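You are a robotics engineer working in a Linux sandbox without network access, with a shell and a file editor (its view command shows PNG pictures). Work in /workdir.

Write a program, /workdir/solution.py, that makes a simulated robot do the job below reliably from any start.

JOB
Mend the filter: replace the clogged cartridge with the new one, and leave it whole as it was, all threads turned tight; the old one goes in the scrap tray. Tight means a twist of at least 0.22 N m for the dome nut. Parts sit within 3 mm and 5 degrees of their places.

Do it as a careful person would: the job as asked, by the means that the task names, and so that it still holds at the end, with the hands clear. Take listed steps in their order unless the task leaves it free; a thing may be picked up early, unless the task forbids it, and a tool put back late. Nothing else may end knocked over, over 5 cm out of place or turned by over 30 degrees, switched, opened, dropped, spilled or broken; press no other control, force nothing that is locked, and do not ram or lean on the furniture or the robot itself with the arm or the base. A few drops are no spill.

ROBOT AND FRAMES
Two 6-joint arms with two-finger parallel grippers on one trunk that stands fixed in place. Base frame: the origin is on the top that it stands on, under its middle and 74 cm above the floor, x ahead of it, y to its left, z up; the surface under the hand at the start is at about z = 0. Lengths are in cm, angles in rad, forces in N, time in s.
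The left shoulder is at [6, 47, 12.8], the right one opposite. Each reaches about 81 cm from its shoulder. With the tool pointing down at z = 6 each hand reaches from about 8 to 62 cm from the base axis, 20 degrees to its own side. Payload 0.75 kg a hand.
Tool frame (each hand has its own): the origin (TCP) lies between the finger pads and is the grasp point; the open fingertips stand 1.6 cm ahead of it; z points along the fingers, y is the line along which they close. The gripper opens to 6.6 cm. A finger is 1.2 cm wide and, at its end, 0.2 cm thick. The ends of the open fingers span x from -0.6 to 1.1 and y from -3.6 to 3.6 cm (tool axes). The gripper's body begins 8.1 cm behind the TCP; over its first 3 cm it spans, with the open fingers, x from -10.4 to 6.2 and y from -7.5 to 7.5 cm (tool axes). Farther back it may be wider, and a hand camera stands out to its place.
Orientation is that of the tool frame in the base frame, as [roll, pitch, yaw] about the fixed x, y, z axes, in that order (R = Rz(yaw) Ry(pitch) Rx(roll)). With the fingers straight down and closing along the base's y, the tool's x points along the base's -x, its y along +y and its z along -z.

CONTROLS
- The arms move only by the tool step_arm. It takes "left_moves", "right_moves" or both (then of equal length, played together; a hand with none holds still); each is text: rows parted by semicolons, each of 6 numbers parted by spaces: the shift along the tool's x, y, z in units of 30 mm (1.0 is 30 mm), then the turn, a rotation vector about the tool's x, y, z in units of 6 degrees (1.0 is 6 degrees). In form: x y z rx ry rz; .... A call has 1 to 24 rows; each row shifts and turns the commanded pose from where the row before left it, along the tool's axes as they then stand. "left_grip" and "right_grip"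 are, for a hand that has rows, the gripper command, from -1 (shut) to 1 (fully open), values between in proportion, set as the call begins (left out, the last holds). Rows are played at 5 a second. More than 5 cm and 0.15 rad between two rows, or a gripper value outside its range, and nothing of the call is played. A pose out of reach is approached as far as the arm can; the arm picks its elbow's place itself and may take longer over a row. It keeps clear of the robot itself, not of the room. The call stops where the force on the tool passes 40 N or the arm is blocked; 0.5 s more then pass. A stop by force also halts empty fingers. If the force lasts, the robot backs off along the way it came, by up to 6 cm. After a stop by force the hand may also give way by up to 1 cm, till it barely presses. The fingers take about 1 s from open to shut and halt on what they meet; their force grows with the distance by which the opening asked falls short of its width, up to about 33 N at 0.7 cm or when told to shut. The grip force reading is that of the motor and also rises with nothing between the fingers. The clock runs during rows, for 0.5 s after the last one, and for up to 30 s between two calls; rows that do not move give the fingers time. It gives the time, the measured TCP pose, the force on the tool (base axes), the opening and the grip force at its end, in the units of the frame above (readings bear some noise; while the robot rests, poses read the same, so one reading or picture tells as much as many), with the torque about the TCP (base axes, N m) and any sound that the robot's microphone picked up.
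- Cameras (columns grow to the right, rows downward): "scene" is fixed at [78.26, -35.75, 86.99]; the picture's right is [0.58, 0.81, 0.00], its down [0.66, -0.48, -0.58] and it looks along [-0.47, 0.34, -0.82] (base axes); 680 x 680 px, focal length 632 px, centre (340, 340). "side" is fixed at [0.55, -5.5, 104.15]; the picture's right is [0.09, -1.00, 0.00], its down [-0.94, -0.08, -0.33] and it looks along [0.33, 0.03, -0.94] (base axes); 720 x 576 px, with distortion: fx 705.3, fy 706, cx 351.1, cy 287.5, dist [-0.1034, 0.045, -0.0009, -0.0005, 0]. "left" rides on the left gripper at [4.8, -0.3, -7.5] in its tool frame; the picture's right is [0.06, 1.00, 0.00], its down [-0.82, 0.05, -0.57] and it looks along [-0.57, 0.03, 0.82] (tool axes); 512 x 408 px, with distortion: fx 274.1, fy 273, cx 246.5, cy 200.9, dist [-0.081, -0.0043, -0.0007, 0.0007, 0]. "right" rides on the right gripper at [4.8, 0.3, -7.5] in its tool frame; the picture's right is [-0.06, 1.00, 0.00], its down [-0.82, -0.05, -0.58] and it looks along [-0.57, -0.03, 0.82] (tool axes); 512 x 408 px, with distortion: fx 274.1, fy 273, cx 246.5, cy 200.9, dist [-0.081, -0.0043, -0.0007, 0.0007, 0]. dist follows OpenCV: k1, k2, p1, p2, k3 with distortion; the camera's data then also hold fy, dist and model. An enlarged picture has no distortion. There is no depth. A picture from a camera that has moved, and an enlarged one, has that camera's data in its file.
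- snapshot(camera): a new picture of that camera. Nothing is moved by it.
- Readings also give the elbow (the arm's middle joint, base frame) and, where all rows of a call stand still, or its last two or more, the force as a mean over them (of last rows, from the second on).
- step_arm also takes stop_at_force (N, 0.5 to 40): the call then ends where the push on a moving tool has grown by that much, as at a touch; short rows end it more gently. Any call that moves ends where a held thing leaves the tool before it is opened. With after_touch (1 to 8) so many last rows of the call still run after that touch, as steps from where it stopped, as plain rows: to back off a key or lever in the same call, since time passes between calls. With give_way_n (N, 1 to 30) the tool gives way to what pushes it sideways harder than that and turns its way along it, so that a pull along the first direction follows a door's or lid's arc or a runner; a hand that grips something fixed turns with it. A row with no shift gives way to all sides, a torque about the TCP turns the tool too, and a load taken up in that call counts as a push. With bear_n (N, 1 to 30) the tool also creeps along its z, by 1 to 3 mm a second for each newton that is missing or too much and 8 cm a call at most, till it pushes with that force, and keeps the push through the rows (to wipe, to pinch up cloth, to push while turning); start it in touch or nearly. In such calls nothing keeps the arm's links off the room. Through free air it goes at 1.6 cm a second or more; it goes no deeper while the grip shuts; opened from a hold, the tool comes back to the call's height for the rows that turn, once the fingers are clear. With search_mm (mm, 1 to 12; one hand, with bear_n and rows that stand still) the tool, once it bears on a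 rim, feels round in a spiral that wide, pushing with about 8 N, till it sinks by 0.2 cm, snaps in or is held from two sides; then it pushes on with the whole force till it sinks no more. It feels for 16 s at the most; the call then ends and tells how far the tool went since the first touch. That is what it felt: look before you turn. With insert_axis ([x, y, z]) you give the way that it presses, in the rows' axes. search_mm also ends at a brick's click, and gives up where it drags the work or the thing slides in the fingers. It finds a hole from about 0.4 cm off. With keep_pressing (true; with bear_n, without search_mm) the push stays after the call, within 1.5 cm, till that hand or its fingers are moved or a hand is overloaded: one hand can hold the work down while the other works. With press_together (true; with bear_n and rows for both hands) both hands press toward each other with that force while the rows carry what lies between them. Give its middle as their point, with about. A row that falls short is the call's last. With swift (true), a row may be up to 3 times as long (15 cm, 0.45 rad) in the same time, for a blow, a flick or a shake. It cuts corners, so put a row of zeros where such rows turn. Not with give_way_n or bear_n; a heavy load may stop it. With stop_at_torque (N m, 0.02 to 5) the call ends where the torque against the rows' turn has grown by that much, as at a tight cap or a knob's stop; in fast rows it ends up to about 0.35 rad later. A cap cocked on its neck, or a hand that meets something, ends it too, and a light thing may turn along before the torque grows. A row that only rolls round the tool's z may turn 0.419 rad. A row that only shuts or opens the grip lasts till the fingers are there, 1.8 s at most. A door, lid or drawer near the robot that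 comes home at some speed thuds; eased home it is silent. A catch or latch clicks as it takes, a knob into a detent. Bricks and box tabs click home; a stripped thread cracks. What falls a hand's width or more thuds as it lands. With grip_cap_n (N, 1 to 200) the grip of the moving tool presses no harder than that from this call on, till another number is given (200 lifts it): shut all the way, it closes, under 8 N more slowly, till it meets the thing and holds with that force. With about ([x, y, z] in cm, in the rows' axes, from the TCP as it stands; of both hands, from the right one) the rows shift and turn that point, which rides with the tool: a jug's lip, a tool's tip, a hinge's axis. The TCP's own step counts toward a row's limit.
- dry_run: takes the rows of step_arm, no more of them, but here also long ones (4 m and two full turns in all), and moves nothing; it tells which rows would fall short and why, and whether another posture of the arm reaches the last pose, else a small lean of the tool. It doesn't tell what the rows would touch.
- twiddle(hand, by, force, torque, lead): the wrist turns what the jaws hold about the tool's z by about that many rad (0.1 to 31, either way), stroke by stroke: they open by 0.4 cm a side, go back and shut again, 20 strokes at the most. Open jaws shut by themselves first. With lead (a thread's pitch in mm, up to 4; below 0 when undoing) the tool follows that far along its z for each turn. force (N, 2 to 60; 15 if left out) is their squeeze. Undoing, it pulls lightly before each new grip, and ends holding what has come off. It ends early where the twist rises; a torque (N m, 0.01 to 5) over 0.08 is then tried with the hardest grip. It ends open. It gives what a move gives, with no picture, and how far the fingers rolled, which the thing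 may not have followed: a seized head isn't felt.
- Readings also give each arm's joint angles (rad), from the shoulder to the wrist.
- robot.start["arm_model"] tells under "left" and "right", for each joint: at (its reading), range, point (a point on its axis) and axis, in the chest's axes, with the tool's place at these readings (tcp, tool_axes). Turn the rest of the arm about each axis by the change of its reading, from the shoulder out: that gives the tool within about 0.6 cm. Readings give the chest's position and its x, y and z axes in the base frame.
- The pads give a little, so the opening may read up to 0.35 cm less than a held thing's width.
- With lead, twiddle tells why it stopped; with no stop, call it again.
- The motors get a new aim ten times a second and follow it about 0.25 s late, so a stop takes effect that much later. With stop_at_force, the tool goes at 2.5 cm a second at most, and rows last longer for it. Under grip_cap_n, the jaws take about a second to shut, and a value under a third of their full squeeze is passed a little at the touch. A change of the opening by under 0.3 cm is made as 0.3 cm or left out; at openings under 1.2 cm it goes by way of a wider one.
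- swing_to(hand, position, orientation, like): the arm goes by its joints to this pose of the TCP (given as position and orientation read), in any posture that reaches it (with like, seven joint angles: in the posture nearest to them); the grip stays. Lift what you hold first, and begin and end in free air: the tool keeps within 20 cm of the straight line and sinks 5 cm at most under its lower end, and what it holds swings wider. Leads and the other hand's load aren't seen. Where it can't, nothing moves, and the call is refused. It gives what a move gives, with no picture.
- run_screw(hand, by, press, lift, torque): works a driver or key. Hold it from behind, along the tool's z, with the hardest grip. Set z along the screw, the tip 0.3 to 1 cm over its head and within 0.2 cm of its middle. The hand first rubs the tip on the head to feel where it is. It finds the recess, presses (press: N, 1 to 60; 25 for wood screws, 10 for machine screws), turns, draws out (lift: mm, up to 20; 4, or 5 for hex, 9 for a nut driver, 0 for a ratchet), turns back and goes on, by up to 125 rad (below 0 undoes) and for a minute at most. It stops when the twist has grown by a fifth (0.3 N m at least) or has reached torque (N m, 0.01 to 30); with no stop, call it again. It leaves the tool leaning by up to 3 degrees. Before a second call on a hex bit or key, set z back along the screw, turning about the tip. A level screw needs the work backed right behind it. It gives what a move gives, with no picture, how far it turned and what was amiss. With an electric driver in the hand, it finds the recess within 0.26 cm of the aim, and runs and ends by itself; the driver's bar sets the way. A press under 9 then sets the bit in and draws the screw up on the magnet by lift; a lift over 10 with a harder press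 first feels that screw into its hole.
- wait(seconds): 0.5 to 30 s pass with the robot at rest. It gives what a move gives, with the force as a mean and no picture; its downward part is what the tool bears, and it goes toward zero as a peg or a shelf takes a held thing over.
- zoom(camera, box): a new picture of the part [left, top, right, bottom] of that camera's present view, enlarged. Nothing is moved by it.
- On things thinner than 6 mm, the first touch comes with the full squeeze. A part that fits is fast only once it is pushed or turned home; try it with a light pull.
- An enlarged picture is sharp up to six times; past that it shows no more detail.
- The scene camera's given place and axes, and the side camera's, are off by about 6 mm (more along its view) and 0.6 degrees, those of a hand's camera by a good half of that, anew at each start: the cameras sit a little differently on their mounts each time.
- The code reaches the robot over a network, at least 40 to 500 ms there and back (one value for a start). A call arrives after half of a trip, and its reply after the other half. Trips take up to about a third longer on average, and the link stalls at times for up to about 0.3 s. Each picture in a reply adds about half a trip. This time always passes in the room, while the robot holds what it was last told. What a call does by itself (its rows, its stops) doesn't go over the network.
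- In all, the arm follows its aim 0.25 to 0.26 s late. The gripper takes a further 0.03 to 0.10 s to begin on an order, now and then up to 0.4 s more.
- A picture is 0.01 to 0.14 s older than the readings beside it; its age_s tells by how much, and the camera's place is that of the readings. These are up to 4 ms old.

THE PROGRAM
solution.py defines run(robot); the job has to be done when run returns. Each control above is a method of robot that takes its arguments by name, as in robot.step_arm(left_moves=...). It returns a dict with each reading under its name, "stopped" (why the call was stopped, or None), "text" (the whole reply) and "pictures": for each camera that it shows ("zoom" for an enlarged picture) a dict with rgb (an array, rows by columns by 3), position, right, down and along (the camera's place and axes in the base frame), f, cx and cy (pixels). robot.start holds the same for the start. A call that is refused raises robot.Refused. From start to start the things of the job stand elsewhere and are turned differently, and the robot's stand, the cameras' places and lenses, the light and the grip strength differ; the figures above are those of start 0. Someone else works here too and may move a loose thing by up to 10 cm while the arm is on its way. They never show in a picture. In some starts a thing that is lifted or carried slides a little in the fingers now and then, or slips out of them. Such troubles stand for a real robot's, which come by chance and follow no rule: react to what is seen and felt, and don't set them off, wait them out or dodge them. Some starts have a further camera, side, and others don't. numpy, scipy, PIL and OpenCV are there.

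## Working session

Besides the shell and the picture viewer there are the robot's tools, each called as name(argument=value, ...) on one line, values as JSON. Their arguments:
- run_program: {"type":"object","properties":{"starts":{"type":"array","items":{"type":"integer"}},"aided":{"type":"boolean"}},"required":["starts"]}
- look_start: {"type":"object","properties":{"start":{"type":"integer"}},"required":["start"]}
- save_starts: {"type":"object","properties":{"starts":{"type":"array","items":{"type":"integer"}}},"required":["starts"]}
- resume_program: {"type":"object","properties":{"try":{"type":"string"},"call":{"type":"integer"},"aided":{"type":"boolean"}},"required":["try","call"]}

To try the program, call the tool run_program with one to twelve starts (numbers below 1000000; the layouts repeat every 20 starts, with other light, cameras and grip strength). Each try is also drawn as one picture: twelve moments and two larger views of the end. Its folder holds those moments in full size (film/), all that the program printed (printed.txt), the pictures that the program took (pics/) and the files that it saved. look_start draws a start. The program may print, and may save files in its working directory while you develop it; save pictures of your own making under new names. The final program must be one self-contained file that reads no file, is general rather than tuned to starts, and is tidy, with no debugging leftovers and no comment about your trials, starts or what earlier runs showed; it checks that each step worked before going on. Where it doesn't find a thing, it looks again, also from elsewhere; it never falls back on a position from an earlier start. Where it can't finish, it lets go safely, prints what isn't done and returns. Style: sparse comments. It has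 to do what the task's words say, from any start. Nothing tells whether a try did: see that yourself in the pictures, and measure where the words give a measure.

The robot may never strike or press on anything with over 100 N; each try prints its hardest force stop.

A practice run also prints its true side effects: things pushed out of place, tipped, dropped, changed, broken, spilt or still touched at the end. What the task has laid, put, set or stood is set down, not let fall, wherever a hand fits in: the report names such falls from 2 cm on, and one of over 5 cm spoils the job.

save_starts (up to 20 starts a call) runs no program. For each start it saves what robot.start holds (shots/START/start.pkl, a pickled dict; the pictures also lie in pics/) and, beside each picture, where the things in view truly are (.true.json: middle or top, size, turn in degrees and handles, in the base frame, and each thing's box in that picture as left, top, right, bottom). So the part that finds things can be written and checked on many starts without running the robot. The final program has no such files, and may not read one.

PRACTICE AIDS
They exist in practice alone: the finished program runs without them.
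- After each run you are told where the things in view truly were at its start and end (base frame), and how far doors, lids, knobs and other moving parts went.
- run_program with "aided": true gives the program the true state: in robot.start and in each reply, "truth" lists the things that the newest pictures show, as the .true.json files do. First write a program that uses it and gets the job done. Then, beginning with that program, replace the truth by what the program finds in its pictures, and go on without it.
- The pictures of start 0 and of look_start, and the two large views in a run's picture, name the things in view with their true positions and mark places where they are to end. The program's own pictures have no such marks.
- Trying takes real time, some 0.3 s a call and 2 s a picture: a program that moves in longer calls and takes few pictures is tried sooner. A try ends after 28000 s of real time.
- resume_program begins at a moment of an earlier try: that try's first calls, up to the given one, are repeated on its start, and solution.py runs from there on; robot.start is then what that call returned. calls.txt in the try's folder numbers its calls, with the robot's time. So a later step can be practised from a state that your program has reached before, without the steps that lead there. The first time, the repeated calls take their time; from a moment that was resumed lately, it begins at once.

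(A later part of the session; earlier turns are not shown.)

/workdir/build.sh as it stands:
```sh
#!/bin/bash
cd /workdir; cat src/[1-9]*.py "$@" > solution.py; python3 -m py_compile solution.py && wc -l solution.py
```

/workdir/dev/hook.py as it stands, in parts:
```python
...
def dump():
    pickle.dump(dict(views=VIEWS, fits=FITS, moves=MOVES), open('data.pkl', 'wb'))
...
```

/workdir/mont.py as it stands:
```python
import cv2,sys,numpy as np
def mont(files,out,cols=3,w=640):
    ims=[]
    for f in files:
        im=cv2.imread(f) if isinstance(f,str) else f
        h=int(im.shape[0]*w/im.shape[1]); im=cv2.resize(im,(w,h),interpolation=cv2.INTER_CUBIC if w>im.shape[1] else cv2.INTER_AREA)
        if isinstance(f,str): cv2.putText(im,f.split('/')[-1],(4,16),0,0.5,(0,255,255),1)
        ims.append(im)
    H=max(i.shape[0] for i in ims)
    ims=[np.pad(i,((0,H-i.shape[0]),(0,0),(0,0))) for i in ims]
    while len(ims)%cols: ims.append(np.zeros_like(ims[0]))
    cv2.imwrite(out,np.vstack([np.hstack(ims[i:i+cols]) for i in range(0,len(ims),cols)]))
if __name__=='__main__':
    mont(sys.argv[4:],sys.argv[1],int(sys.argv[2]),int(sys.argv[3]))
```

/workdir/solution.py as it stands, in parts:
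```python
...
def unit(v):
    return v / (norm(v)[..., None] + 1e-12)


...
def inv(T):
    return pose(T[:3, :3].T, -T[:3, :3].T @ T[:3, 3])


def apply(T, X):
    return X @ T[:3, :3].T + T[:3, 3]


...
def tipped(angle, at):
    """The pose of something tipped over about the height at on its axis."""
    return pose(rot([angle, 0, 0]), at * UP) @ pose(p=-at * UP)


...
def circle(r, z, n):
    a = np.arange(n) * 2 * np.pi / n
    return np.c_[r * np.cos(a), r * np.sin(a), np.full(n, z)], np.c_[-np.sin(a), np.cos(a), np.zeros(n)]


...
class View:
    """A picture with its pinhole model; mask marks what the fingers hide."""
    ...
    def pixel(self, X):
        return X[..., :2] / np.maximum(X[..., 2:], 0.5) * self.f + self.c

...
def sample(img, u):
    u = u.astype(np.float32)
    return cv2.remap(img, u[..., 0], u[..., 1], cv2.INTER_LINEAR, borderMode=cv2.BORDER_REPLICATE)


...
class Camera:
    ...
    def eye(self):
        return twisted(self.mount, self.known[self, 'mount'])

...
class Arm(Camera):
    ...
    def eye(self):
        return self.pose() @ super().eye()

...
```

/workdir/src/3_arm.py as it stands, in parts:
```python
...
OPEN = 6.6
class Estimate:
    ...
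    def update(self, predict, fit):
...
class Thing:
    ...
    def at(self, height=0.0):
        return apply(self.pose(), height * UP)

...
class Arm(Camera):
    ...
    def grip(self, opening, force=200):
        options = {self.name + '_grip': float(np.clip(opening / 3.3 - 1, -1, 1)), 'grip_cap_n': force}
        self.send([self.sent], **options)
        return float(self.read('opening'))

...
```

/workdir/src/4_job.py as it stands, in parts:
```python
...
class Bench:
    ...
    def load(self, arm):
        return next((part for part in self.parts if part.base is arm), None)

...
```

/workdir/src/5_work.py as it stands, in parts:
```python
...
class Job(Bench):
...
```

```bash
cd /workdir; cat > dev/x4.py <<'E'
PLAN = {}
_step2 = Job.step
def step(self, part, action, done):
    if not PLAN:
        rng = np.random.default_rng(int(abs(self.left.robot.start['left_ft_force'][0] * 1000 + self.left.robot.start['left_position'][0] * 100)))
        PLAN.update(step=int(rng.integers(8)), call=int(rng.integers(5)), part=rng.uniform(0.3, 1), job=self, n=-1)
        print('PLAN', PLAN['step'], PLAN['call'])
    PLAN['n'] += 1
    _step2(self, part, action, done)
Job.step = step
_send2 = Arm.send
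def send(self, qs, **k):
    if PLAN and PLAN['n'] == PLAN['step'] and PLAN['job'].load(self) and len(qs) > 3:
        PLAN['call'] -= 1
        if PLAN['call'] == -1:
            _send2(self, qs[:max(1, int(len(qs) * PLAN['part']))], **k)
            print('STAGED DROP', PLAN['job'].load(self).name, PLAN['job'].load(self).at(), PLAN['job'].head.at())
            self.grip(OPEN); self.grip(0)
            return 'staged drop'
    return _send2(self, qs, **k)
Arm.send = send
E
./build.sh dev/hook.py dev/full.py dev/x4.py; python3 -c "import solution"; df -h /workdir | tail -1
```

```text
1592 solution.py
/dev/vda        252G  8.5G   73G  11% /
```

run_program(starts=[120,121,122,123,124,125,126,127,128,129], aided=true)

```text
start 120: the program ran to its end; ended at 911 s after 452 calls; force stops 0; side effects: none; picture: runs/039_start120/film.png
truly, at the start (base frame, cm): filter head middle [36.6, -4.2, 8.0], turned -110.0 degrees; new cartridge middle [33.8, 13.0, 4.0], turned -73.0 degrees; pressure disc middle [36.6, -4.2, 13.4], turned -110.0 degrees; filter dome middle [36.6, -4.2, 9.4], turned -110.0 degrees; dome nut middle [36.6, -4.2, 15.4], turned -110.0 degrees; clogged cartridge middle [36.6, -4.2, 8.8], turned -110.0 degrees; scrap top [37.0, -33.3, 0.4], turned -116.0 degrees; scrap tray middle [37.0, -33.3, 1.8], turned -116.0 degrees; filter leaflet middle [58.0, 17.3, 13.3], turned -93.0 degrees
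truly, at the end (base frame, cm): filter head middle [36.6, -4.2, 8.0], turned -110.0 degrees; new cartridge middle [36.6, -4.2, 8.8], turned -82.0 degrees; pressure disc middle [36.7, -4.2, 13.4], turned -111.0 degrees; filter dome middle [36.6, -4.2, 9.4], turned -137.0 degrees; dome nut middle [36.6, -4.2, 15.4], turned -12.0 degrees; clogged cartridge middle [36.9, -33.4, 4.4], turned -141.0 degrees; scrap top [37.0, -33.3, 0.4], turned -116.0 degrees; scrap tray middle [37.0, -33.3, 1.8], turned -116.0 degrees; filter leaflet middle [58.0, 17.3, 13.3], turned -93.0 degrees
ome nut local [ 0.    0.   14.69] true rel [0.  0.  7.4]
The filter is mended.
                                                                                                                                                                                                                                                                                                                                                                                                                                                                                                                                                                                                                                                                                                                                                                                                                                                                                                                                                                                                                                                                                                                                                                                                                                                                                                                                                                                                                                                                                                                                                                                                                                                                                                                                                                                                      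                                                                                                                                                                                                                                                                                                                                                                                                                                                                                                                                                                                                                                                                                          
END t 911.0 left []

start 121: the program ran to its end; ended at 949 s after 554 calls; force stops 0; side effects: none; picture: runs/039_start121/film.png
truly, at the start (base frame, cm): filter head middle [31.5, -1.8, 8.0], turned -94.0 degrees; new cartridge middle [27.0, 18.9, 4.0], turned -121.0 degrees; pressure disc middle [31.5, -1.8, 13.4], turned -94.0 degrees; filter dome middle [31.5, -1.8, 9.4], turned -94.0 degrees; dome nut middle [31.5, -1.8, 15.4], turned -94.0 degrees; clogged cartridge middle [31.5, -1.8, 8.8], turned -94.0 degrees; scrap top [30.9, -21.3, 0.4], turned -91.0 degrees; scrap tray middle [30.9, -21.3, 1.8], turned -91.0 degrees; filter leaflet middle [54.0, 30.7, 13.3], turned -91.0 degrees
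truly, at the end (base frame, cm): filter head middle [31.5, -1.8, 8.0], turned -94.0 degrees; new cartridge middle [31.6, -1.8, 8.8], turned -132.0 degrees; pressure disc middle [31.6, -1.8, 13.4], turned -99.0 degrees; filter dome middle [31.5, -1.8, 9.4], turned 30.0 degrees; dome nut middle [31.5, -1.8, 15.4], turned 11.0 degrees; clogged cartridge middle [31.1, -20.9, 4.4], turned -109.0 degrees; scrap top [31.2, -21.2, 0.4], turned -91.0 degrees; filter leaflet middle [54.0, 30.7, 13.3], turned -91.0 degrees; scrap tray middle [31.2, -21.2, 1.8], turned -91.0 degrees
ome nut local [ 0.    0.   14.69] true rel [0.  0.  7.4]
The filter is mended.
                                                                                                                                                                                                                                                                                                                                                                                                                                                                                                                                                                                                                                                                                                                                                                                                                                                                                                                                                                                                                                                                                                                                                                                                                                                                                                                                                                                                                                                                                                                                                                                                                                                                                                                                                                                                            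                                                                                                                                                                                                                                                                                                                                                                                                                                                                                                                                                                                                                                                                                    
END t 948.7 left []

start 122: the program ran to its end; ended at 919 s after 466 calls; force stops 0; side effects: none; picture: runs/039_start122/film.png
truly, at the start (base frame, cm): filter head middle [29.3, 1.9, 8.0], turned -89.0 degrees; new cartridge middle [26.6, 25.5, 4.0], turned -94.0 degrees; pressure disc middle [29.3, 1.9, 13.4], turned -89.0 degrees; filter dome middle [29.3, 1.9, 9.4], turned -89.0 degrees; dome nut middle [29.3, 1.9, 15.4], turned -89.0 degrees; clogged cartridge middle [29.3, 1.9, 8.8], turned -89.0 degrees; scrap top [29.6, -16.9, 0.4], turned -83.0 degrees; scrap tray middle [29.6, -16.9, 1.8], turned -83.0 degrees; filter leaflet middle [51.1, 30.9, 13.3], turned -84.0 degrees
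truly, at the end (base frame, cm): filter head middle [29.3, 1.9, 8.0], turned -89.0 degrees; new cartridge middle [29.3, 1.9, 8.8], turned -112.0 degrees; pressure disc middle [29.4, 1.9, 13.4], turned -85.0 degrees; filter dome middle [29.4, 2.0, 9.4], turned -63.0 degrees; dome nut middle [29.3, 1.9, 15.4], turned 16.0 degrees; clogged cartridge middle [29.7, -16.6, 4.4], turned -101.0 degrees; scrap top [29.6, -16.9, 0.4], turned -83.0 degrees; filter leaflet middle [51.1, 30.9, 13.3], turned -84.0 degrees; scrap tray middle [29.6, -16.9, 1.8], turned -83.0 degrees
ome nut local [ 0.    0.   14.69] true rel [0.  0.  7.4]
The filter is mended.
                                                                                                                                                                                                                                                                                                                                                                                                                                                                                                                                                                                                                                                                                                                                                                                                                                                                                                                                                                                                                                                                                                                                                                                                                                                                                                                                                                                                                                                                                                                                                                                                                                                                                                                                                                                                                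                                                                                                                                                                                                                                                                                                                                                                                                                                                                                                                                                                                                                                                                                
END t 918.8 left []

start 123: the program ran to its end; ended at 950 s after 502 calls; force stops 0; side effects: none; picture: runs/039_start123/film.png
truly, at the start (base frame, cm): filter head middle [34.6, 0.0, 8.0], turned -96.0 degrees; new cartridge middle [33.5, 20.9, 4.0], turned -96.0 degrees; pressure disc middle [34.6, 0.0, 13.4], turned -96.0 degrees; filter dome middle [34.6, 0.0, 9.4], turned -96.0 degrees; dome nut middle [34.6, 0.0, 15.4], turned -96.0 degrees; clogged cartridge middle [34.6, 0.0, 8.8], turned -96.0 degrees; scrap top [39.0, -21.4, 0.4], turned -100.0 degrees; scrap tray middle [39.0, -21.4, 1.8], turned -100.0 degrees; filter leaflet middle [52.2, 33.5, 13.3], turned -97.0 degrees
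truly, at the end (base frame, cm): filter head middle [34.6, 0.0, 8.0], turned -96.0 degrees; new cartridge middle [34.6, -0.1, 8.8], turned -113.0 degrees; pressure disc middle [34.6, 0.1, 13.4], turned -96.0 degrees; filter dome middle [34.6, 0.0, 9.4], turned -96.0 degrees; dome nut middle [34.6, 0.0, 15.4], turned 2.0 degrees; clogged cartridge middle [39.0, -21.2, 4.4], turned 147.0 degrees; scrap top [39.0, -21.5, 0.4], turned -99.0 degrees; filter leaflet middle [52.2, 33.5, 13.3], turned -97.0 degrees; scrap tray middle [39.0, -21.5, 1.8], turned -99.0 degrees
ome nut local [ 0.    0.   14.69] true rel [0.  0.  7.4]
The filter is mended.
                                                                                                                                                                                                                                                                                                                                                                                                                                                                                                                                                                                                                                                                                                                                                                                                                                                                                                                                                                                                                                                                                                                                                                                                                                                                                                                                                                                                                                                                                                                                                                                                                                                                                                                                                                                                                 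                                                                                                                                                                                                                                                                                                                                                                                                                                                                                                                                                                                                                                                                               
END t 950.3 left []

start 124: the program ran to its end; ended at 969 s after 478 calls; force stops 0; side effects: none; picture: runs/039_start124/film.png
truly, at the start (base frame, cm): filter head middle [36.7, 3.1, 8.0], turned -76.0 degrees; new cartridge middle [32.9, 20.2, 4.0], turned -99.0 degrees; pressure disc middle [36.7, 3.1, 13.4], turned -76.0 degrees; filter dome middle [36.7, 3.1, 9.4], turned -76.0 degrees; dome nut middle [36.7, 3.1, 15.4], turned -76.0 degrees; clogged cartridge middle [36.7, 3.1, 8.8], turned -76.0 degrees; scrap top [31.9, -23.0, 0.4], turned -93.0 degrees; scrap tray middle [31.9, -23.0, 1.8], turned -93.0 degrees; filter leaflet middle [59.6, 29.0, 13.3], turned -92.0 degrees
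truly, at the end (base frame, cm): filter head middle [36.7, 3.1, 8.0], turned -75.0 degrees; new cartridge middle [36.8, 3.1, 8.8], turned -110.0 degrees; pressure disc middle [36.8, 3.2, 13.4], turned -75.0 degrees; filter dome middle [36.7, 3.2, 9.4], turned -74.0 degrees; dome nut middle [36.7, 3.1, 15.4], turned 29.0 degrees; clogged cartridge middle [32.1, -23.1, 4.4], turned -88.0 degrees; scrap top [31.9, -23.0, 0.4], turned -93.0 degrees; scrap tray middle [31.9, -23.0, 1.8], turned -93.0 degrees; filter leaflet middle [59.6, 29.0, 13.3], turned -92.0 degrees
ome nut local [ 0.    0.   14.69] true rel [0.  0.  7.4]
The filter is mended.
                                                                                                                                                                                                                                                                                                                                                                                                                                                                                                                                                                                                                                                                                                                                                                                                                                                                                                                                                                                                                                                                                                                                                                                                                                                                                                                                                                                                                                                                                                                                                                                                                                                                                                                                                                                                                 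                                                                                                                                                                                                                                                                                                                                                                                                                                                                                                                                                                                                                                                                               
END t 969.0 left []

start 125: the program ran to its end; ended at 1013 s after 466 calls; force stops 0; side effects: none; picture: runs/039_start125/film.png
truly, at the start (base frame, cm): filter head middle [22.0, 1.5, 8.0], turned -110.0 degrees; new cartridge middle [17.0, 18.6, 4.0], turned -73.0 degrees; pressure disc middle [22.0, 1.5, 13.4], turned -110.0 degrees; filter dome middle [22.0, 1.5, 9.4], turned -110.0 degrees; dome nut middle [22.0, 1.5, 15.4], turned -110.0 degrees; clogged cartridge middle [22.0, 1.5, 8.8], turned -110.0 degrees; scrap top [16.3, -25.4, 0.4], turned -107.0 degrees; filter leaflet middle [43.8, 30.3, 13.3], turned -93.0 degrees; scrap tray middle [16.3, -25.4, 1.8], turned -107.0 degrees
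truly, at the end (base frame, cm): filter head middle [21.4, 1.4, 8.0], turned -114.0 degrees; new cartridge middle [21.4, 1.4, 8.8], turned -78.0 degrees; pressure disc middle [21.4, 1.4, 13.4], turned -108.0 degrees; filter dome middle [21.4, 1.4, 9.4], turned -153.0 degrees; dome nut middle [21.4, 1.4, 15.4], turned -15.0 degrees; clogged cartridge middle [15.8, -26.1, 4.4], turned -118.0 degrees; scrap top [16.3, -25.4, 0.4], turned -107.0 degrees; filter leaflet middle [43.8, 30.3, 13.3], turned -93.0 degrees; scrap tray middle [16.3, -25.4, 1.8], turned -107.0 degrees
me nut local [ 0.    0.   14.75] true rel [0.  0.  7.4]
The filter is mended.
                                                                                                                                                                                                                                                                                                                                                                                                                                                                                                                                                                                                                                                                                                                                                                                                                                                                                                                                                                                                                                                                                                                                                                                                                                                                                                                                                                                                                                                                                                                                                                                                                                                                                                                                                                                                            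                                                                                                                                                                                                                                                                                                                                                                                                                                                                                                                                                                                                                                                                                    
END t 1013.2 left []

start 126: the program ran to its end; ended at 13437 s after 8336 calls; force stops 0; side effects: none; picture: runs/039_start126/film.png
truly, at the start (base frame, cm): filter head middle [35.3, 1.0, 8.0], turned -86.0 degrees; new cartridge middle [31.6, 15.5, 4.0], turned -90.0 degrees; pressure disc middle [35.3, 1.0, 13.4], turned -86.0 degrees; filter dome middle [35.3, 1.0, 9.4], turned -86.0 degrees; dome nut middle [35.3, 1.0, 15.4], turned -86.0 degrees; clogged cartridge middle [35.3, 1.0, 8.8], turned -86.0 degrees; scrap top [35.5, -30.8, 0.4], turned -98.0 degrees; scrap tray middle [35.5, -30.8, 1.8], turned -98.0 degrees; filter leaflet middle [58.8, 23.0, 13.3], turned -90.0 degrees
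truly, at the end (base frame, cm): filter head middle [35.8, 1.2, 8.0], turned -89.0 degrees; new cartridge middle [35.7, 1.1, 8.8], turned -100.0 degrees; pressure disc middle [35.8, 1.2, 13.4], turned -93.0 degrees; filter dome middle [35.8, 1.2, 9.4], turned 129.0 degrees; dome nut middle [35.7, 1.2, 15.5], turned -4.0 degrees; clogged cartridge middle [35.6, -30.9, 4.4], turned -119.0 degrees; scrap top [35.5, -30.8, 0.4], turned -98.0 degrees; scrap tray middle [35.5, -30.8, 1.8], turned -98.0 degrees; filter leaflet middle [58.8, 23.0, 13.3], turned -90.0 degrees
cks with the dome nut. Not done: tighten the dome nut.
                                                                                                                                                                                                                                                                                                                                                                                                                                                                                                                                                                                                                                                                                                                                                                                                                                                                                                                                                                                                                                                                                                                                                                                                                                                                                                                                                                                                                                                                                                                                                                                                                                                                                                                                                                                                                                        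                                                                                                                                                                                                                                                                                                                                                                                                                                                                                                                                                                                                                                                        
END t 13436.3 left ['tighten the dome nut']

start 127: the program ran to its end; ended at 1000 s after 552 calls; force stops 0; side effects: none; picture: runs/039_start127/film.png
truly, at the start (base frame, cm): filter head middle [37.7, 5.6, 8.0], turned -69.0 degrees; new cartridge middle [32.5, 23.4, 4.0], turned -68.0 degrees; pressure disc middle [37.7, 5.6, 13.4], turned -69.0 degrees; filter dome middle [37.7, 5.6, 9.4], turned -69.0 degrees; dome nut middle [37.7, 5.6, 15.4], turned -69.0 degrees; clogged cartridge middle [37.7, 5.6, 8.8], turned -69.0 degrees; scrap top [31.1, -22.6, 0.4], turned -82.0 degrees; scrap tray middle [31.1, -22.6, 1.8], turned -82.0 degrees; filter leaflet middle [58.5, 30.6, 13.3], turned -89.0 degrees
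truly, at the end (base frame, cm): filter head middle [37.7, 5.6, 8.0], turned -69.0 degrees; new cartridge middle [37.8, 5.5, 8.8], turned -78.0 degrees; pressure disc middle [37.7, 5.6, 13.4], turned -66.0 degrees; filter dome middle [37.8, 5.6, 9.4], turned 1.0 degrees; dome nut middle [37.7, 5.6, 15.4], turned 21.0 degrees; clogged cartridge middle [31.3, -22.4, 4.4], turned -84.0 degrees; scrap top [31.1, -22.6, 0.4], turned -82.0 degrees; scrap tray middle [31.1, -22.6, 1.8], turned -82.0 degrees; filter leaflet middle [58.5, 30.6, 13.3], turned -89.0 degrees
ome nut local [ 0.    0.   14.68] true rel [0.  0.  7.4]
The filter is mended.
                                                                                                                                                                                                                                                                                                                                                                                                                                                                                                                                                                                                                                                                                                                                                                                                                                                                                                                                                                                                                                                                                                                                                                                                                                                                                                                                                                                                                                                                                                                                                                                                                                                                                                                                                                                                                    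                                                                                                                                                                                                                                                                                                                                                                                                                                                                                                                                                                                                                                                                            
END t 999.8 left []

start 128: the program ran to its end; ended at 980 s after 515 calls; force stops 0; side effects: none; picture: runs/039_start128/film.png
truly, at the start (base frame, cm): filter head middle [25.5, 2.0, 8.0], turned -98.0 degrees; new cartridge middle [20.7, 24.9, 4.0], turned -112.0 degrees; pressure disc middle [25.5, 2.0, 13.4], turned -98.0 degrees; filter dome middle [25.5, 2.0, 9.4], turned -98.0 degrees; dome nut middle [25.5, 2.0, 15.4], turned -98.0 degrees; clogged cartridge middle [25.5, 2.0, 8.8], turned -98.0 degrees; scrap top [30.4, -20.8, 0.4], turned -119.0 degrees; scrap tray middle [30.4, -20.8, 1.8], turned -119.0 degrees; filter leaflet middle [43.8, 37.4, 13.3], turned -84.0 degrees
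truly, at the end (base frame, cm): filter head middle [25.5, 2.0, 8.0], turned -98.0 degrees; new cartridge middle [25.6, 2.0, 8.8], turned -122.0 degrees; pressure disc middle [25.6, 2.0, 13.4], turned -105.0 degrees; filter dome middle [25.5, 2.1, 9.4], turned 83.0 degrees; dome nut middle [25.5, 2.0, 15.4], turned 6.0 degrees; clogged cartridge middle [30.2, -20.8, 4.4], turned -120.0 degrees; scrap top [30.4, -20.8, 0.4], turned -119.0 degrees; filter leaflet middle [43.8, 37.4, 13.3], turned -84.0 degrees; scrap tray middle [30.4, -20.8, 1.8], turned -119.0 degrees
ome nut local [ 0.    0.   14.69] true rel [0.  0.  7.4]
The filter is mended.
                                                                                                                                                                                                                                                                                                                                                                                                                                                                                                                                                                                                                                                                                                                                                                                                                                                                                                                                                                                                                                                                                                                                                                                                                                                                                                                                                                                                                                                                                                                                                                                                                                                                                                                                                                                                               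                                                                                                                                                                                                                                                                                                                                                                                                                                                                                                                                                                                                                                                                                 
END t 980.2 left []

start 129: the program ran to its end; ended at 891 s after 455 calls; force stops 0; side effects: none; picture: runs/039_start129/film.png
truly, at the start (base frame, cm): filter head middle [31.4, 5.7, 8.0], turned -77.0 degrees; new cartridge middle [26.8, 22.8, 4.0], turned -101.0 degrees; pressure disc middle [31.4, 5.7, 13.4], turned -77.0 degrees; filter dome middle [31.4, 5.7, 9.4], turned -77.0 degrees; dome nut middle [31.4, 5.7, 15.4], turned -77.0 degrees; clogged cartridge middle [31.4, 5.7, 8.8], turned -77.0 degrees; scrap top [30.0, -25.6, 0.4], turned -106.0 degrees; filter leaflet middle [52.9, 31.8, 13.3], turned -86.0 degrees; scrap tray middle [30.0, -25.6, 1.8], turned -106.0 degrees
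truly, at the end (base frame, cm): filter head middle [31.4, 5.7, 8.0], turned -77.0 degrees; new cartridge middle [31.4, 5.7, 8.8], turned -111.0 degrees; pressure disc middle [31.5, 5.8, 13.4], turned -74.0 degrees; filter dome middle [31.4, 5.8, 9.4], turned -78.0 degrees; dome nut middle [31.4, 5.7, 15.4], turned 28.0 degrees; clogged cartridge middle [30.1, -25.5, 4.4], turned -101.0 degrees; scrap top [30.0, -25.6, 0.4], turned -106.0 degrees; scrap tray middle [30.0, -25.6, 1.8], turned -106.0 degrees; filter leaflet middle [52.9, 31.8, 13.3], turned -86.0 degrees
ome nut local [ 0.    0.   14.68] true rel [0.  0.  7.4]
The filter is mended.
                                                                                                                                                                                                                                                                                                                                                                                                                                                                                                                                                                                                                                                                                                                                                                                                                                                                                                                                                                                                                                                                                                                                                                                                                                                                                                                                                                                                                                                                                                                                                                                                                                                                                                                                                                                                              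                                                                                                                                                                                                                                                                                                                                                                                                                                                                                                                                                                                                                                                                                  
END t 891.2 left []
```

```bash
cd /workdir; for s in 120 121 122 123 124 125 127 128 129; do echo == $s; grep -E "STAGED|GRIP|Setback|Given|SOUND|STOPPED.*left the|lower" runs/039_start$s/printed.txt | grep -v "tries 1 " | sed 's/jump \[[^]]*\] //; s/ y \[[^]]*\] q \[[^]]*\]//' | cut -c1-110; done; echo == 126;  grep -E "STEP|STAGED|GRIP|Setback|Given|SOUND|STOPPED.*left the|lower|DONE" runs/039_start126/printed.txt | cut -c1-130 | uniq -c| head -50
```

```text
== 120
   lower pressure disc [15.9] tries 2 [-0.09 -0.   15.24] [-1.4 -2.2 -1.4]
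   lower pressure disc [14.55] tries 3 [-0.03 -0.16 13.16] [ 0.4  0.  -1.6]
STAGED DROP dome [  9.1  -18.08   0.54] [35.44 -4.56 -0.  ]
Setback: the right arm was stopped: staged drop.
   lower dome nut [15.95] tries 3 [ 0.    0.03 15.4 ] [ 5.8 10.6  5.4]
== 121
   lower pressure disc [15.9] tries 3 [-0.04 -0.12 15.24] [-0.8 -0.9 -1.4]
STAGED DROP dome [ 30.93 -27.81  17.86] [31.66 -1.98 -0.02]
Setback: the right arm was stopped: staged drop.
   lower dome [14.] tries 3 [ 0.03  0.03 13.41] [2.3 7.3 3.3]
   lower dome [4.8] tries 2 [-0.01  0.12  3.96] [ 0.7 -1.8 -0.8]
Setback: the dome nut is not where it was thought to be.
   lower dome nut [15.95] tries 2 [-0.1   0.04 15.4 ] [-1.2 -1.4  1.9]
== 122
STAGED DROP dome [19.08 -6.6  18.11] [29.15  2.18 -0.  ]
Setback: the right arm was stopped: staged drop.
   lower pressure disc [14.55] tries 2 [-0.02  0.   13.96] [ 0.4  0.1 -0.8]
   lower dome [4.8] tries 2 [-0.08  0.02  4.04] [ 0.3  1.1 -2.5]
   lower dome nut [15.95] tries 2 [-0.06  0.01 15.41] [ 1.8 -3.1  4.2]
== 123
STAGED DROP clogged cartridge [ 37.44 -12.04  18.25] [34.81  0.11 -0.  ]
Setback: the right arm was stopped: staged drop.
== 124
STAGED DROP clogged cartridge [37.07  3.03  8.24] [37.11  3.19 -0.  ]
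Setback: the right arm was stopped: staged drop.
   lower pressure disc [14.55] tries 3 [ 0.01 -0.07 13.18] [-0.4 -0.7 -1.1]
   lower dome [4.8] tries 2 [-0.03  0.12  3.95] [4.5 6.6 9.4]
== 125
STAGED DROP dome [ 38.96 -11.8    4.58] [22.41  1.78 -0.  ]
Setback: the right arm was stopped: staged drop.
   lower pressure disc [14.55] tries 2 [-0.05  0.04 13.66] [0.8 3.5 0.2]
   lower dome [14.] tries 2 [ 0.    0.02 13.14] [2.3 8.6 2.5]
== 127
Setback: the new cartridge has shifted in the fingers.
STAGED DROP dome [ 9.2  18.37 16.03] [37.91  5.89 -0.01]
Setback: the left arm was stopped: staged drop.
   lower dome [4.8] tries 4 [ 0.13 -0.14  4.11] [ 3.1 -5.8  1.5]
== 128
   lower pressure disc [14.55] tries 2 [-0.    0.1  13.85] [1.4 5.  2.1]
Setback: the dome is not where it was thought to be.
STAGED DROP dome [19.32 -4.31 17.91] [24.85  1.88 -0.  ]
Setback: the right arm was stopped: staged drop.
== 129
STAGED DROP dome nut [31.5   5.13 15.59] [31.53  5.18 -0.01]
Setback: the left arm was stopped: staged drop.
   lower dome nut [15.95] tries 2 [-0.08 -0.02 15.36] [ 4.7 -8.6  8.9]
== 126
      1 STEP park dome nut t 50.0 call 21
      1 DONE park dome nut local [ 23.02 -11.88   0.  ] true rel [-12.3 -12.8  -7.2]
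      1 STEP park dome t 222.3 call 89
      1 DONE park dome local [ 17.01 -19.96  -0.  ] true rel [-18.4 -20.8  -2.6]
      1 STEP park pressure disc t 279.8 call 113
      1 DONE park pressure disc local [19.19 -1.81  0.01] true rel [-16.1  -2.7  -7.4]
      1 STEP scrap clogged cartridge t 337.4 call 141
      1 DONE scrap clogged cartridge local [ 35.84 -30.92   0.4 ] true rel [  0.3 -31.9  -3.6]
      1 STEP fit new cartridge t 403.3 call 172
      1    lower new cartridge [15.9] tries 1 [ 0.05 -0.01 14.88] [0.6 0.5 0.7]
      1    lower new cartridge [14.55] tries 1 [-0.07  0.05 13.18] [-0.1  1.3 -2.1]
      1    lower new cartridge [5.5] tries 1 [ 0.11 -0.1   4.84] [ 0.8 -4.4  8.2]
      1 DONE fit new cartridge local [0.04 0.04 4.73] true rel [0.1 0.  0.8]
      1 STEP fit pressure disc t 493.3 call 216
      1    lower pressure disc [15.9] tries 1 [ 0.05  0.02 15.37] [1.1 2.3 1.7]
      1    lower pressure disc [14.55] tries 1 [-0.02  0.11 13.72] [1.8 4.4 0.6]
      1 DONE fit pressure disc local [-0.01  0.01 12.87] true rel [0.  0.1 5.4]
      1 STEP fit dome t 582.9 call 262
      1 Setback: the dome is not where it was thought to be.
      1    lower dome [14.] tries 1 [-0.05  0.04 13.1 ] [ 7.3 12.8  2. ]
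      1    lower dome [4.8] tries 1 [0.06 0.02 3.91] [-1.1 -0.7  0.9]
      1 DONE fit dome local [0.02 0.05 3.86] true rel [0.1 0.1 1.4]
      1 STEP fit dome nut t 709.3 call 326
      1 STAGED DROP dome nut [ 22.93 -12.04  13.75] [35.26  1.03 -0.01]
      1 Setback: the right arm was stopped: staged drop.
      1    lower dome nut [15.95] tries 1 [ 0.11  0.13 15.4 ] [ 6.9 11.3 11.7]
      1 DONE fit dome nut local [-0.02  0.01 15.19] true rel [0.  0.  7.5]
      1 STEP tighten dome nut t 897.7 call 413
      3 Setback: the dome nut does not get tight.
      1   STOPPED stopped in row 1 (left hand): the held thing left the tool; the commanded pose is now the measured one | t: 3993.3 left_
      2 Setback: the dome nut does not get tight.
      1   STOPPED stopped in row 1 (left hand): the held thing left the tool; the commanded pose is now the measured one | t: 6387.4 left_
      3 Setback: the dome nut does not get tight.
      1   STOPPED stopped in row 8 (left hand): the held thing left the tool; the commanded pose is now the measured one | t: 9994.1 left_
      1 Setback: the dome nut does not get tight.
      1   STOPPED stopped in row 1 (left hand): the held thing left the tool; the commanded pose is now the measured one | t: 10801.0 left
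      1   STOPPED stopped in row 1 (left hand): the held thing left the tool; the commanded pose is now the measured one | t: 10961.6 left
      2 Setback: the dome nut does not get tight.
      1   STOPPED stopped in row 8 (left hand): the held thing left the tool; the commanded pose is now the measured one | t: 13222.8 left
      1 Setback: the fingers missed the dome nut.
      1 Given up: too many setbacks with the dome nut. Not done: tighten the dome nut.
```

```bash
cd /workdir; awk '/STEP fit dome t/{p=1} p' runs/039_start126/printed.txt | grep -v "settle\|CHECKPOINT\|(side|scene) .* NO" | sed 's/jump \[[^]]*\] //' | grep -v "filter head ok" | cut -c1-150 | head -90
```

```text
STEP fit dome t 582.9 call 262
  t595 v73 f69 right dome ok 1.00/332 at [ 17.02 -19.95   5.35] tilt 0.0 true [16.9, -19.8, 5.4] 0 -77.0 
  t599 v74 f70 right dome NO 0.36/121 at [ 17.02 -19.95   5.35] tilt 0.0 true [22.6, -24.4, 5.4] 0 -76.0 
  t599 v74 f71 right dome NO 0.53/81 at [ 17.02 -19.95   5.35] tilt 0.0 true [22.6, -24.4, 5.4] 0 -76.0 
Setback: the dome is not where it was thought to be.
  t609 v76 f72 side dome ok 1.00/103 at [ 21.36 -23.41   5.35] tilt 0.0 true [22.6, -24.4, 5.4] 0 -76.0 
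  t618 v78 f73 right dome ok 0.99/329 at [ 22.8  -24.51   5.35] tilt 0.0 true [22.6, -24.4, 5.4] 0 -76.0 
  t623 v79 f74 right dome ok 1.00/332 at [ 22.8  -24.5    5.35] tilt 0.0 true [22.6, -24.4, 5.4] 0 -76.0 
  t632 v80 f75 right dome ok 0.98/251 at [ 22.79 -24.51   5.35] tilt 0.0 true [22.6, -24.4, 5.4] 0 -76.0 
  t639 v81 f76 right dome ok 0.96/419 at [ 22.68 -24.76   7.16] tilt 0.4 true [22.5, -24.7, 7.2] 0 -76.0 [-3.22  0.    6.89]
  t647 v82 f77 right dome ok 0.98/395 at [29.07 -3.98 23.02] tilt 1.1 true [29.1, -3.9, 23.1] 1 -71.0 [-3.22  0.01  6.89]
  t656 v84 f79 right dome ok 0.91/315 at [35.26  1.2  18.74] tilt 1.3 true [35.3, 1.2, 18.8] 1 -71.0 [-3.22  0.01  6.89]
   lower dome [14.] tries 1 [-0.05  0.04 13.1 ] [ 7.3 12.8  2. ]
  t685 v86 f81 right dome ok 0.93/217 at [35.25  1.04 10.76] tilt 0.2 true [35.3, 1.1, 10.8] 0 -71.0 [-3.22  0.01  6.89]
   lower dome [4.8] tries 1 [0.06 0.02 3.91] [-1.1 -0.7  0.9]
  t703 v89 f84 right dome ok 0.92/279 at [35.32  1.03  9.2 ] tilt 0.1 true [35.4, 1.1, 9.4] 0 -71.0 [0.02 0.04 3.86]
  t709 v90 f86 left dome ok 1.00/38 at [35.32  1.03  9.2 ] tilt 0.1 true [35.4, 1.1, 9.4] 0 -71.0 [0.02 0.05 3.86]
DONE fit dome local [0.02 0.05 3.86] true rel [0.1 0.1 1.4]
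STEP fit dome nut t 709.3 call 326
  t722 v91 f87 right dome nut ok 0.93/137 at [ 23.   -11.85   0.75] tilt 0.0 true [23.0, -11.8, 0.8] 0 59.0 
  t725 v92 f88 right dome nut ok 0.99/146 at [ 23.   -11.85   0.75] tilt 0.0 true [23.0, -11.8, 0.8] 0 59.0 
  t731 v93 f89 right dome nut ok 0.99/147 at [ 23.   -11.85   0.75] tilt 0.0 true [23.0, -11.8, 0.8] 0 59.0 
  t738 v94 f90 right dome nut ok 1.00/109 at [ 22.92 -12.03   2.56] tilt 0.7 true [22.9, -12.0, 2.5] 0 60.0 [-0.12  0.02  1.9 ]
STAGED DROP dome nut [ 22.93 -12.04  13.75] [35.26  1.03 -0.01]
Setback: the right arm was stopped: staged drop.
  t754 v96 f93 side dome nut ok 0.93/165 at [19.22 -7.06  0.91] tilt 179.1 true [19.2, -7.5, 0.8] 180 11.0 
  t763 v98 f96 right dome nut ok 0.84/123 at [19.3  -7.68  0.86] tilt 8.8 true [19.2, -7.5, 0.8] 180 11.0 
  t766 v99 f99 right dome nut ok 0.83/122 at [19.28 -7.7   0.84] tilt 8.2 true [19.2, -7.5, 0.8] 180 11.0 
  t781 v100 f100 right dome nut ok 0.77/106 at [19.14 -7.59  0.58] tilt 0.0 true [19.2, -7.5, 0.8] 180 11.0 
  t784 v101 f101 right dome nut ok 0.80/110 at [19.14 -7.59  0.48] tilt 0.0 true [19.2, -7.5, 0.8] 180 11.0 
  t789 v102 f102 right dome nut ok 0.78/108 at [19.13 -7.58  0.4 ] tilt 0.0 true [19.2, -7.5, 0.8] 180 11.0 
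  t795 v103 f103 right dome nut ok 0.95/100 at [19.04 -7.69  1.54] tilt 0.7 true [19.1, -7.6, 2.1] 179 11.0 [-0.45 -0.01  2.02]
  t810 v104 f104 right dome nut ok 0.93/99 at [ 14.99 -15.86   5.26] tilt 0.4 true [14.9, -15.7, 5.7] 180 134.0 [-0.49 -0.01  2.08]
  t822 v105 f105 right dome nut ok 0.86/119 at [ 14.91 -15.89   0.75] tilt 0.0  
  t831 v106 f106 right dome nut ok 0.71/103 at [ 14.88 -15.89   0.75] tilt 0.0  
  t835 v107 f107 right dome nut ok 0.71/105 at [ 14.91 -15.87   0.75] tilt 0.0  
  t843 v108 f108 right dome nut ok 0.69/102 at [ 14.92 -15.87   0.74] tilt 0.0  
  t849 v109 f109 right dome nut NO 0.80/90 at [ 14.84 -16.15   2.47] tilt 0.4 true [14.7, -16.1, 2.5] 179 134.0 [-0.12  0.02  2.09]
  t849 v109 f110 right dome nut ok 0.81/91 at [ 14.72 -16.34   2.38] tilt 3.0 true [14.7, -16.1, 2.5] 179 134.0 [-0.31  0.02  2.17]
  t859 v110 f111 right dome nut NO 0.81/92 at [35.41  1.43 19.97] tilt 9.9 true [35.5, 1.4, 20.2] 173 119.0 [-0.31  0.02  2.17]
  t859 v110 f112 right dome nut ok 0.81/89 at [35.4   1.43 19.93] tilt 11.3 true [35.5, 1.4, 20.2] 173 119.0 [-0.3   0.03  2.21]
  t867 v112 f114 right dome nut NO 0.81/92 at [35.35  1.22 16.86] tilt 7.0 true [35.4, 1.2, 17.1] 177 119.0 [-0.3   0.03  2.21]
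  t867 v112 f115 right dome nut ok 0.81/91 at [35.36  1.22 16.85] tilt 7.8 true [35.4, 1.2, 17.1] 177 119.0 [-0.29  0.03  2.22]
   lower dome nut [15.95] tries 1 [ 0.11  0.13 15.4 ] [ 6.9 11.3 11.7]
  t892 v115 f118 right dome nut ok 0.80/115 at [35.28  1.07 15.93] tilt 0.1 true [35.3, 1.0, 15.5] 180 151.0 [-0.02  0.01 15.19]
  t898 v116 f119 left filter head NO 0.69/365 at [35.29  1.05  7.94] tilt 0.1 true [35.3, 1.0, 8.0] 0 -86.0 
DONE fit dome nut local [-0.02  0.01 15.19] true rel [0.  0.  7.5]
STEP tighten dome nut t 897.7 call 413
  STROKE True 8 to 2.85 count 15.11 before ([14.7, 16.2], 151.0) M -0.02 op 3.25
  STROKE True 8 to 2.85 count 15.02 before ([14.7, 16.2], -175.0) M 0.02 op 3.25
  STROKE True 8 to 2.85 count 14.93 before ([14.7, 16.2], -144.0) M 0.01 op 3.25
  STROKE True 8 to 2.85 count 14.84 before ([14.7, 16.2], -111.0) M 0.01 op 3.33
  STROKE True 8 to 2.85 count 14.75 before ([14.7, 16.2], -76.0) M -0.02 op 3.36
  STROKE True 8 to 2.85 count 14.66 before ([14.7, 16.2], -39.0) M -0.01 op 3.29
  STROKE True 8 to 2.85 count 14.56 before ([14.7, 16.2], -24.0) M -0.03 op 3.25
  FIRM 0.42 0.07 by 0.607 lag -0.002 3.22
  t1120 v130 f133 left dome nut ok 0.73/106 at [35.33  0.89 15.11] tilt 0.1 true [35.3, 1.0, 15.5] 180 -28.0 [ 0.   -0.   14.41]
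  STROKE True 8 to 2.85 count 14.47 before ([14.7, 16.2], -28.0) M -0.02 op 3.25
  FIRM 0.42 0.08 by 0.612 lag -0.002 3.22
  t1179 v134 f137 left dome nut ok 0.73/107 at [35.35  0.92 15.09] tilt 0.2 true [35.3, 1.0, 15.5] 180 -30.0 [ 0.    0.01 14.39]
  STROKE True 8 to 2.85 count 14.61 before ([14.7, 16.2], -30.0) M 0.01 op 3.25
  FIRM 0.42 0.05 by 0.609 lag -0.006 3.22
  t1241 v138 f141 left dome nut ok 0.72/106 at [35.31  0.95 15.2 ] tilt 0.1 true [35.3, 1.1, 15.5] 180 -30.0 [-0.01 -0.02 14.51]
  STROKE True 8 to 2.85 count 14.52 before ([14.7, 16.2], -30.0) M 0.00 op 3.25
  FIRM 0.42 0.04 by 0.621 lag -0.006 3.22
  t1300 v142 f145 left dome nut ok 0.73/107 at [35.33  0.95 15.13] tilt 0.1 true [35.3, 1.0, 15.5] 180 -31.0 [-0.   -0.01 14.44]
  STROKE True 8 to 2.85 count 14.43 before ([14.7, 16.2], -31.0) M -0.03 op 3.25
  FIRM 0.42 0.04 by 0.619 lag -0.006 3.18
  t1359 v146 f149 left dome nut ok 0.72/106 at [35.46  0.96 15.33] tilt 1.0 true [35.3, 1.0, 15.5] 180 -32.0 [ 0.01  0.11 14.64]
  STROKE True 8 to 2.85 count 14.61 before ([14.7, 16.2], -32.0) M 0.01 op 3.25
  FIRM 0.42 0.04 by 0.607 lag -0.006 3.22
  t1427 v150 f153 left dome nut ok 0.74/108 at [35.32  0.98 15.17] tilt 0.1 true [35.3, 1.1, 15.5] 180 -31.0 [-0.01 -0.01 14.47]
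  STROKE True 8 to 2.85 count 14.52 before ([14.7, 16.2], -31.0) M -0.01 op 3.25
  FIRM 0.42 0.04 by 0.619 lag -0.007 3.18
  t1489 v154 f157 left dome nut ok 0.73/106 at [35.35  0.96 15.1 ] tilt 0.4 true [35.3, 1.0, 15.5] 180 -32.0 [ 0.01  0.02 14.4 ]
  STROKE True 8 to 2.85 count 14.43 before ([14.7, 16.2], -32.0) M -0.02 op 3.25
  FIRM 0.42 0.04 by 0.628 lag -0.005 3.22
  t1553 v158 f161 left dome nut ok 0.73/107 at [35.37  0.97 15.14] tilt 0.5 true [35.4, 1.0, 15.5] 180 -31.0 [ 0.01  0.03 14.45]
  STROKE True 8 to 2.85 count 14.61 before ([14.7, 16.2], -31.0) M 0.01 op 3.25
  FIRM 0.42 0.03 by 0.614 lag -0.007 3.18
  t1612 v162 f165 left dome nut ok 0.72/107 at [35.36  0.98 15.16] tilt 0.4 true [35.3, 1.0, 15.5] 180 -32.0 [ 0.01  0.03 14.46]
  STROKE True 8 to 2.85 count 14.52 before ([14.7, 16.2], -20.0) M -0.04 op 3.33
  FIRM 0.42 0.05 by 0.612 lag -0.000 3.29
  t1680 v167 f170 left dome nut ok 0.72/106 at [35.39  0.92 15.14] tilt 0.3 true [35.3, 1.0, 15.5] 180 -18.0 [ 0.01  0.02 14.45]
Setback: the dome nut does not get tight.
  STROKE True 8 to 2.85 count 14.43 before ([14.7, 16.2], -18.0) M -0.02 op 3.33
  FIRM 0.42 0.03 by 0.626 lag -0.006 3.29
  t1761 v173 f176 left dome nut ok 0.68/100 at [35.37  0.94 15.07] tilt 0.2 true [35.3, 1.0, 15.5] 180 -19.0 [ 0.    0.01 14.39]
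  STROKE True 8 to 2.85 count 14.61 before ([14.7, 16.2], -19.0) M -0.00 op 3.33
  FIRM 0.42 0.08 by 0.618 lag -0.008 3.29
```

```bash
cd /workdir; ls -la runs/039_start126/data.pkl; python3 - <<'E'
import pickle
d=pickle.load(open('runs/039_start126/data.pkl','rb'))
d['views']=d['views'][:120]; d['fits']=d['fits'][:122]; d['moves']=d['moves'][:400]
pickle.dump(d,open('runs/039_start126/data.pkl','wb'))
E
grep -n "right pressure disc ok" runs/035_start104/printed.txt | head -4 | cut -c1-60; python3 dev/show.py a37 4 330 039_start126 v96 v98 f94 f95 v100 v101 v106 v91 033_start110 v27 f75 f76 v29
```

```text
-rw-r--r-- 1 agent agent 281470568 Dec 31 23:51 runs/039_start126/data.pkl
151:  t835 v131 f303 right pressure disc ok 0.95/141 jump [-
152:  t838 v132 f306 right pressure disc ok 0.97/139 jump [0
154:  t847 v133 f307 right pressure disc ok 0.91/119 jump [-
157:  t850 v134 f308 right pressure disc ok 0.97/133 jump [ 
```

View /workdir/my/a37.png

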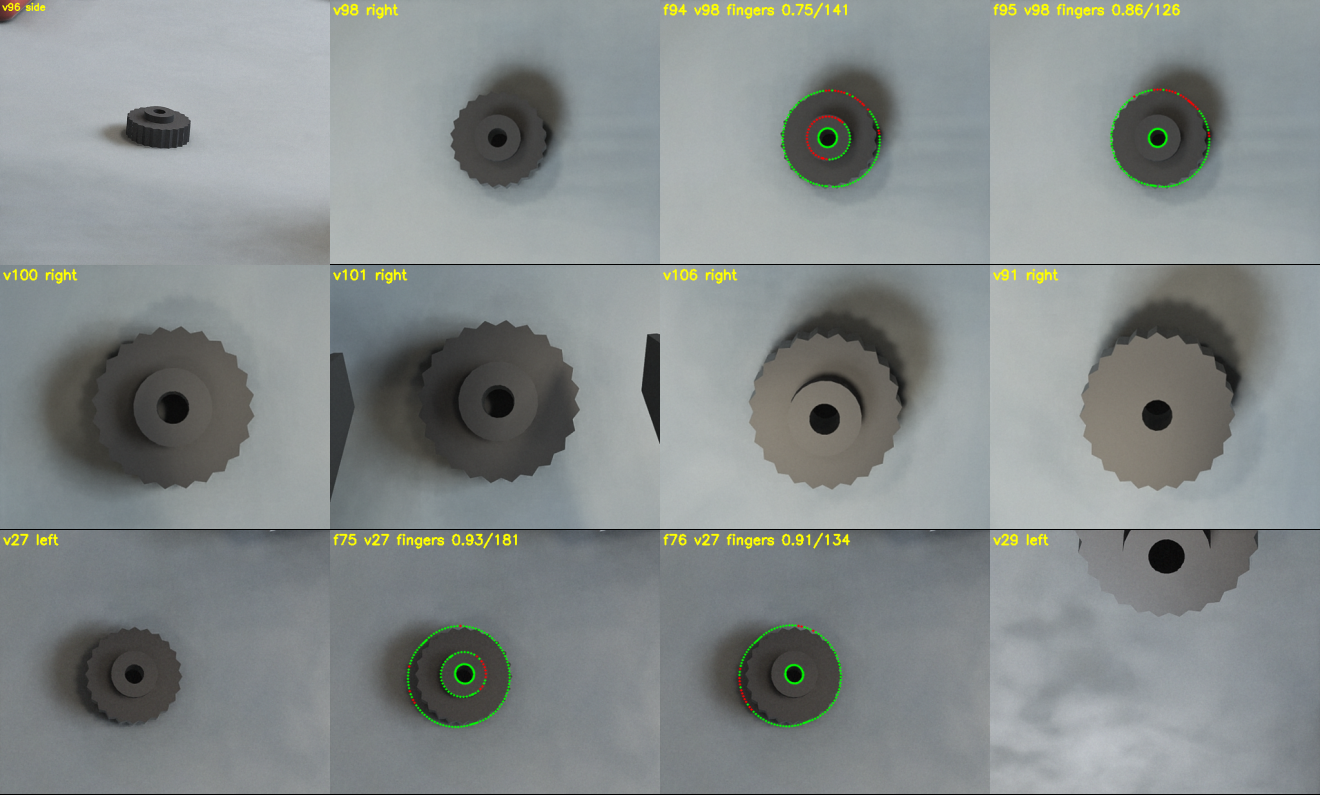

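```bash
cd /workdir; ./build.sh >/dev/null; cat > dev/o16.py <<'E'
import sys, pickle, cv2, numpy as np
sys.path.insert(0,'/workdir')
from solution import *
for run in sys.argv[1:]:
    d=pickle.load(open(f'/workdir/runs/{run}/data.pkl','rb')); out={}
    for f in d['fits']:
        if f['name']!='dome nut' or not f.get('ok'): continue
        v=d['views'][f['view']]; t=v['truth'].get('dome nut')
        if f['state']['dome nut'][0]: continue
        T=f['T']; eye=inv(T)[:3,3]
        if eye[2]>0: T=T@tipped(np.pi,0.95); eye=inv(T)[:3,3]
        c=-unit(eye)[2]
        if c<0.45: continue
        view=View(dict(v['pic'],rgb=cv2.imdecode(v['pic']['rgb'],1)))
        a,b=(sample(view.img,view.pixel(apply(T,circle(r,z,40)[0]))[None]).mean() for r,z in ((0.56,0.2),(0.87,0.4)))
        out.setdefault((t['tilt'] if t else '?', v['cam'] in ('left','right')),[]).append('%.2f(%.1f)'%(a/b,c))
    print(run,{k:' '.join(v[:7]) for k,v in out.items()})
E
timeout 500 python3 dev/o16.py 039_start126 033_start110 032_start115 034_start107 035_start104 037_start113 039_start12{0,1,2,3,4,5,7,8,9}
```

```text
039_start126 {(0, True): '1.05(0.9) 1.02(1.0) 1.05(0.9) 1.01(0.9)', (180, True): '1.30(1.0) 1.31(1.0) 1.22(1.0) 1.29(1.0) 1.18(1.0)', ('?', True): '1.23(1.0) 1.35(1.0) 1.20(0.9) 1.29(0.9)'}
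033_start110 {('?', False): '1.11(0.7)', ('?', True): '1.18(1.0) 1.17(1.0) 1.10(0.7) 1.03(0.5) 0.99(0.7) 0.97(0.9) 1.01(1.0)'}
032_start115 {(0, True): '1.01(1.0) 1.01(1.0) 1.05(1.0) 1.01(1.0) 1.06(1.0)'}
034_start107 {(19, False): '1.00(0.8)', (19, True): '1.00(1.0) 1.01(1.0) 1.04(1.0) 1.01(1.0) 1.01(1.0)', (0, True): '0.98(1.0)'}
035_start104 {(19, True): '1.01(0.8) 1.01(1.0) 1.02(1.0) 1.03(1.0)', (0, True): '1.00(1.0)'}
037_start113 {(0, False): '1.01(0.8)', (0, True): '1.01(1.0) 1.01(1.0) 1.01(1.0) 1.04(1.0) 1.01(1.0) 0.99(1.0)'}
039_start120 {(0, True): '1.03(0.9) 1.02(1.0) 1.02(0.9) 1.05(0.9)'}
039_start121 {(0, True): '1.04(0.9) 1.02(1.0) 1.03(0.9) 1.03(0.9)', (0, False): '1.00(0.7)'}
039_start122 {(0, True): '1.00(0.9) 1.01(1.0) 1.03(0.9) 0.94(0.8)'}
039_start123 {(0, True): '0.98(0.9) 1.00(1.0) 0.97(0.9) 0.89(0.9)'}
039_start124 {(0, True): '0.97(0.9) 1.01(1.0) 0.98(0.9) 0.93(0.8)'}
039_start125 {(0, True): '1.01(0.9) 1.01(1.0) 1.00(0.9) 1.01(0.8)'}
039_start127 {(0, True): '0.95(0.9) 1.01(1.0) 1.00(0.9) 0.83(0.8)'}
039_start128 {(0, True): '0.97(0.9) 1.02(1.0) 1.03(0.9) 0.95(0.8)'}
039_start129 {(0, True): '1.00(0.9) 1.01(1.0) 0.99(0.9) 0.93(0.9)'}
```

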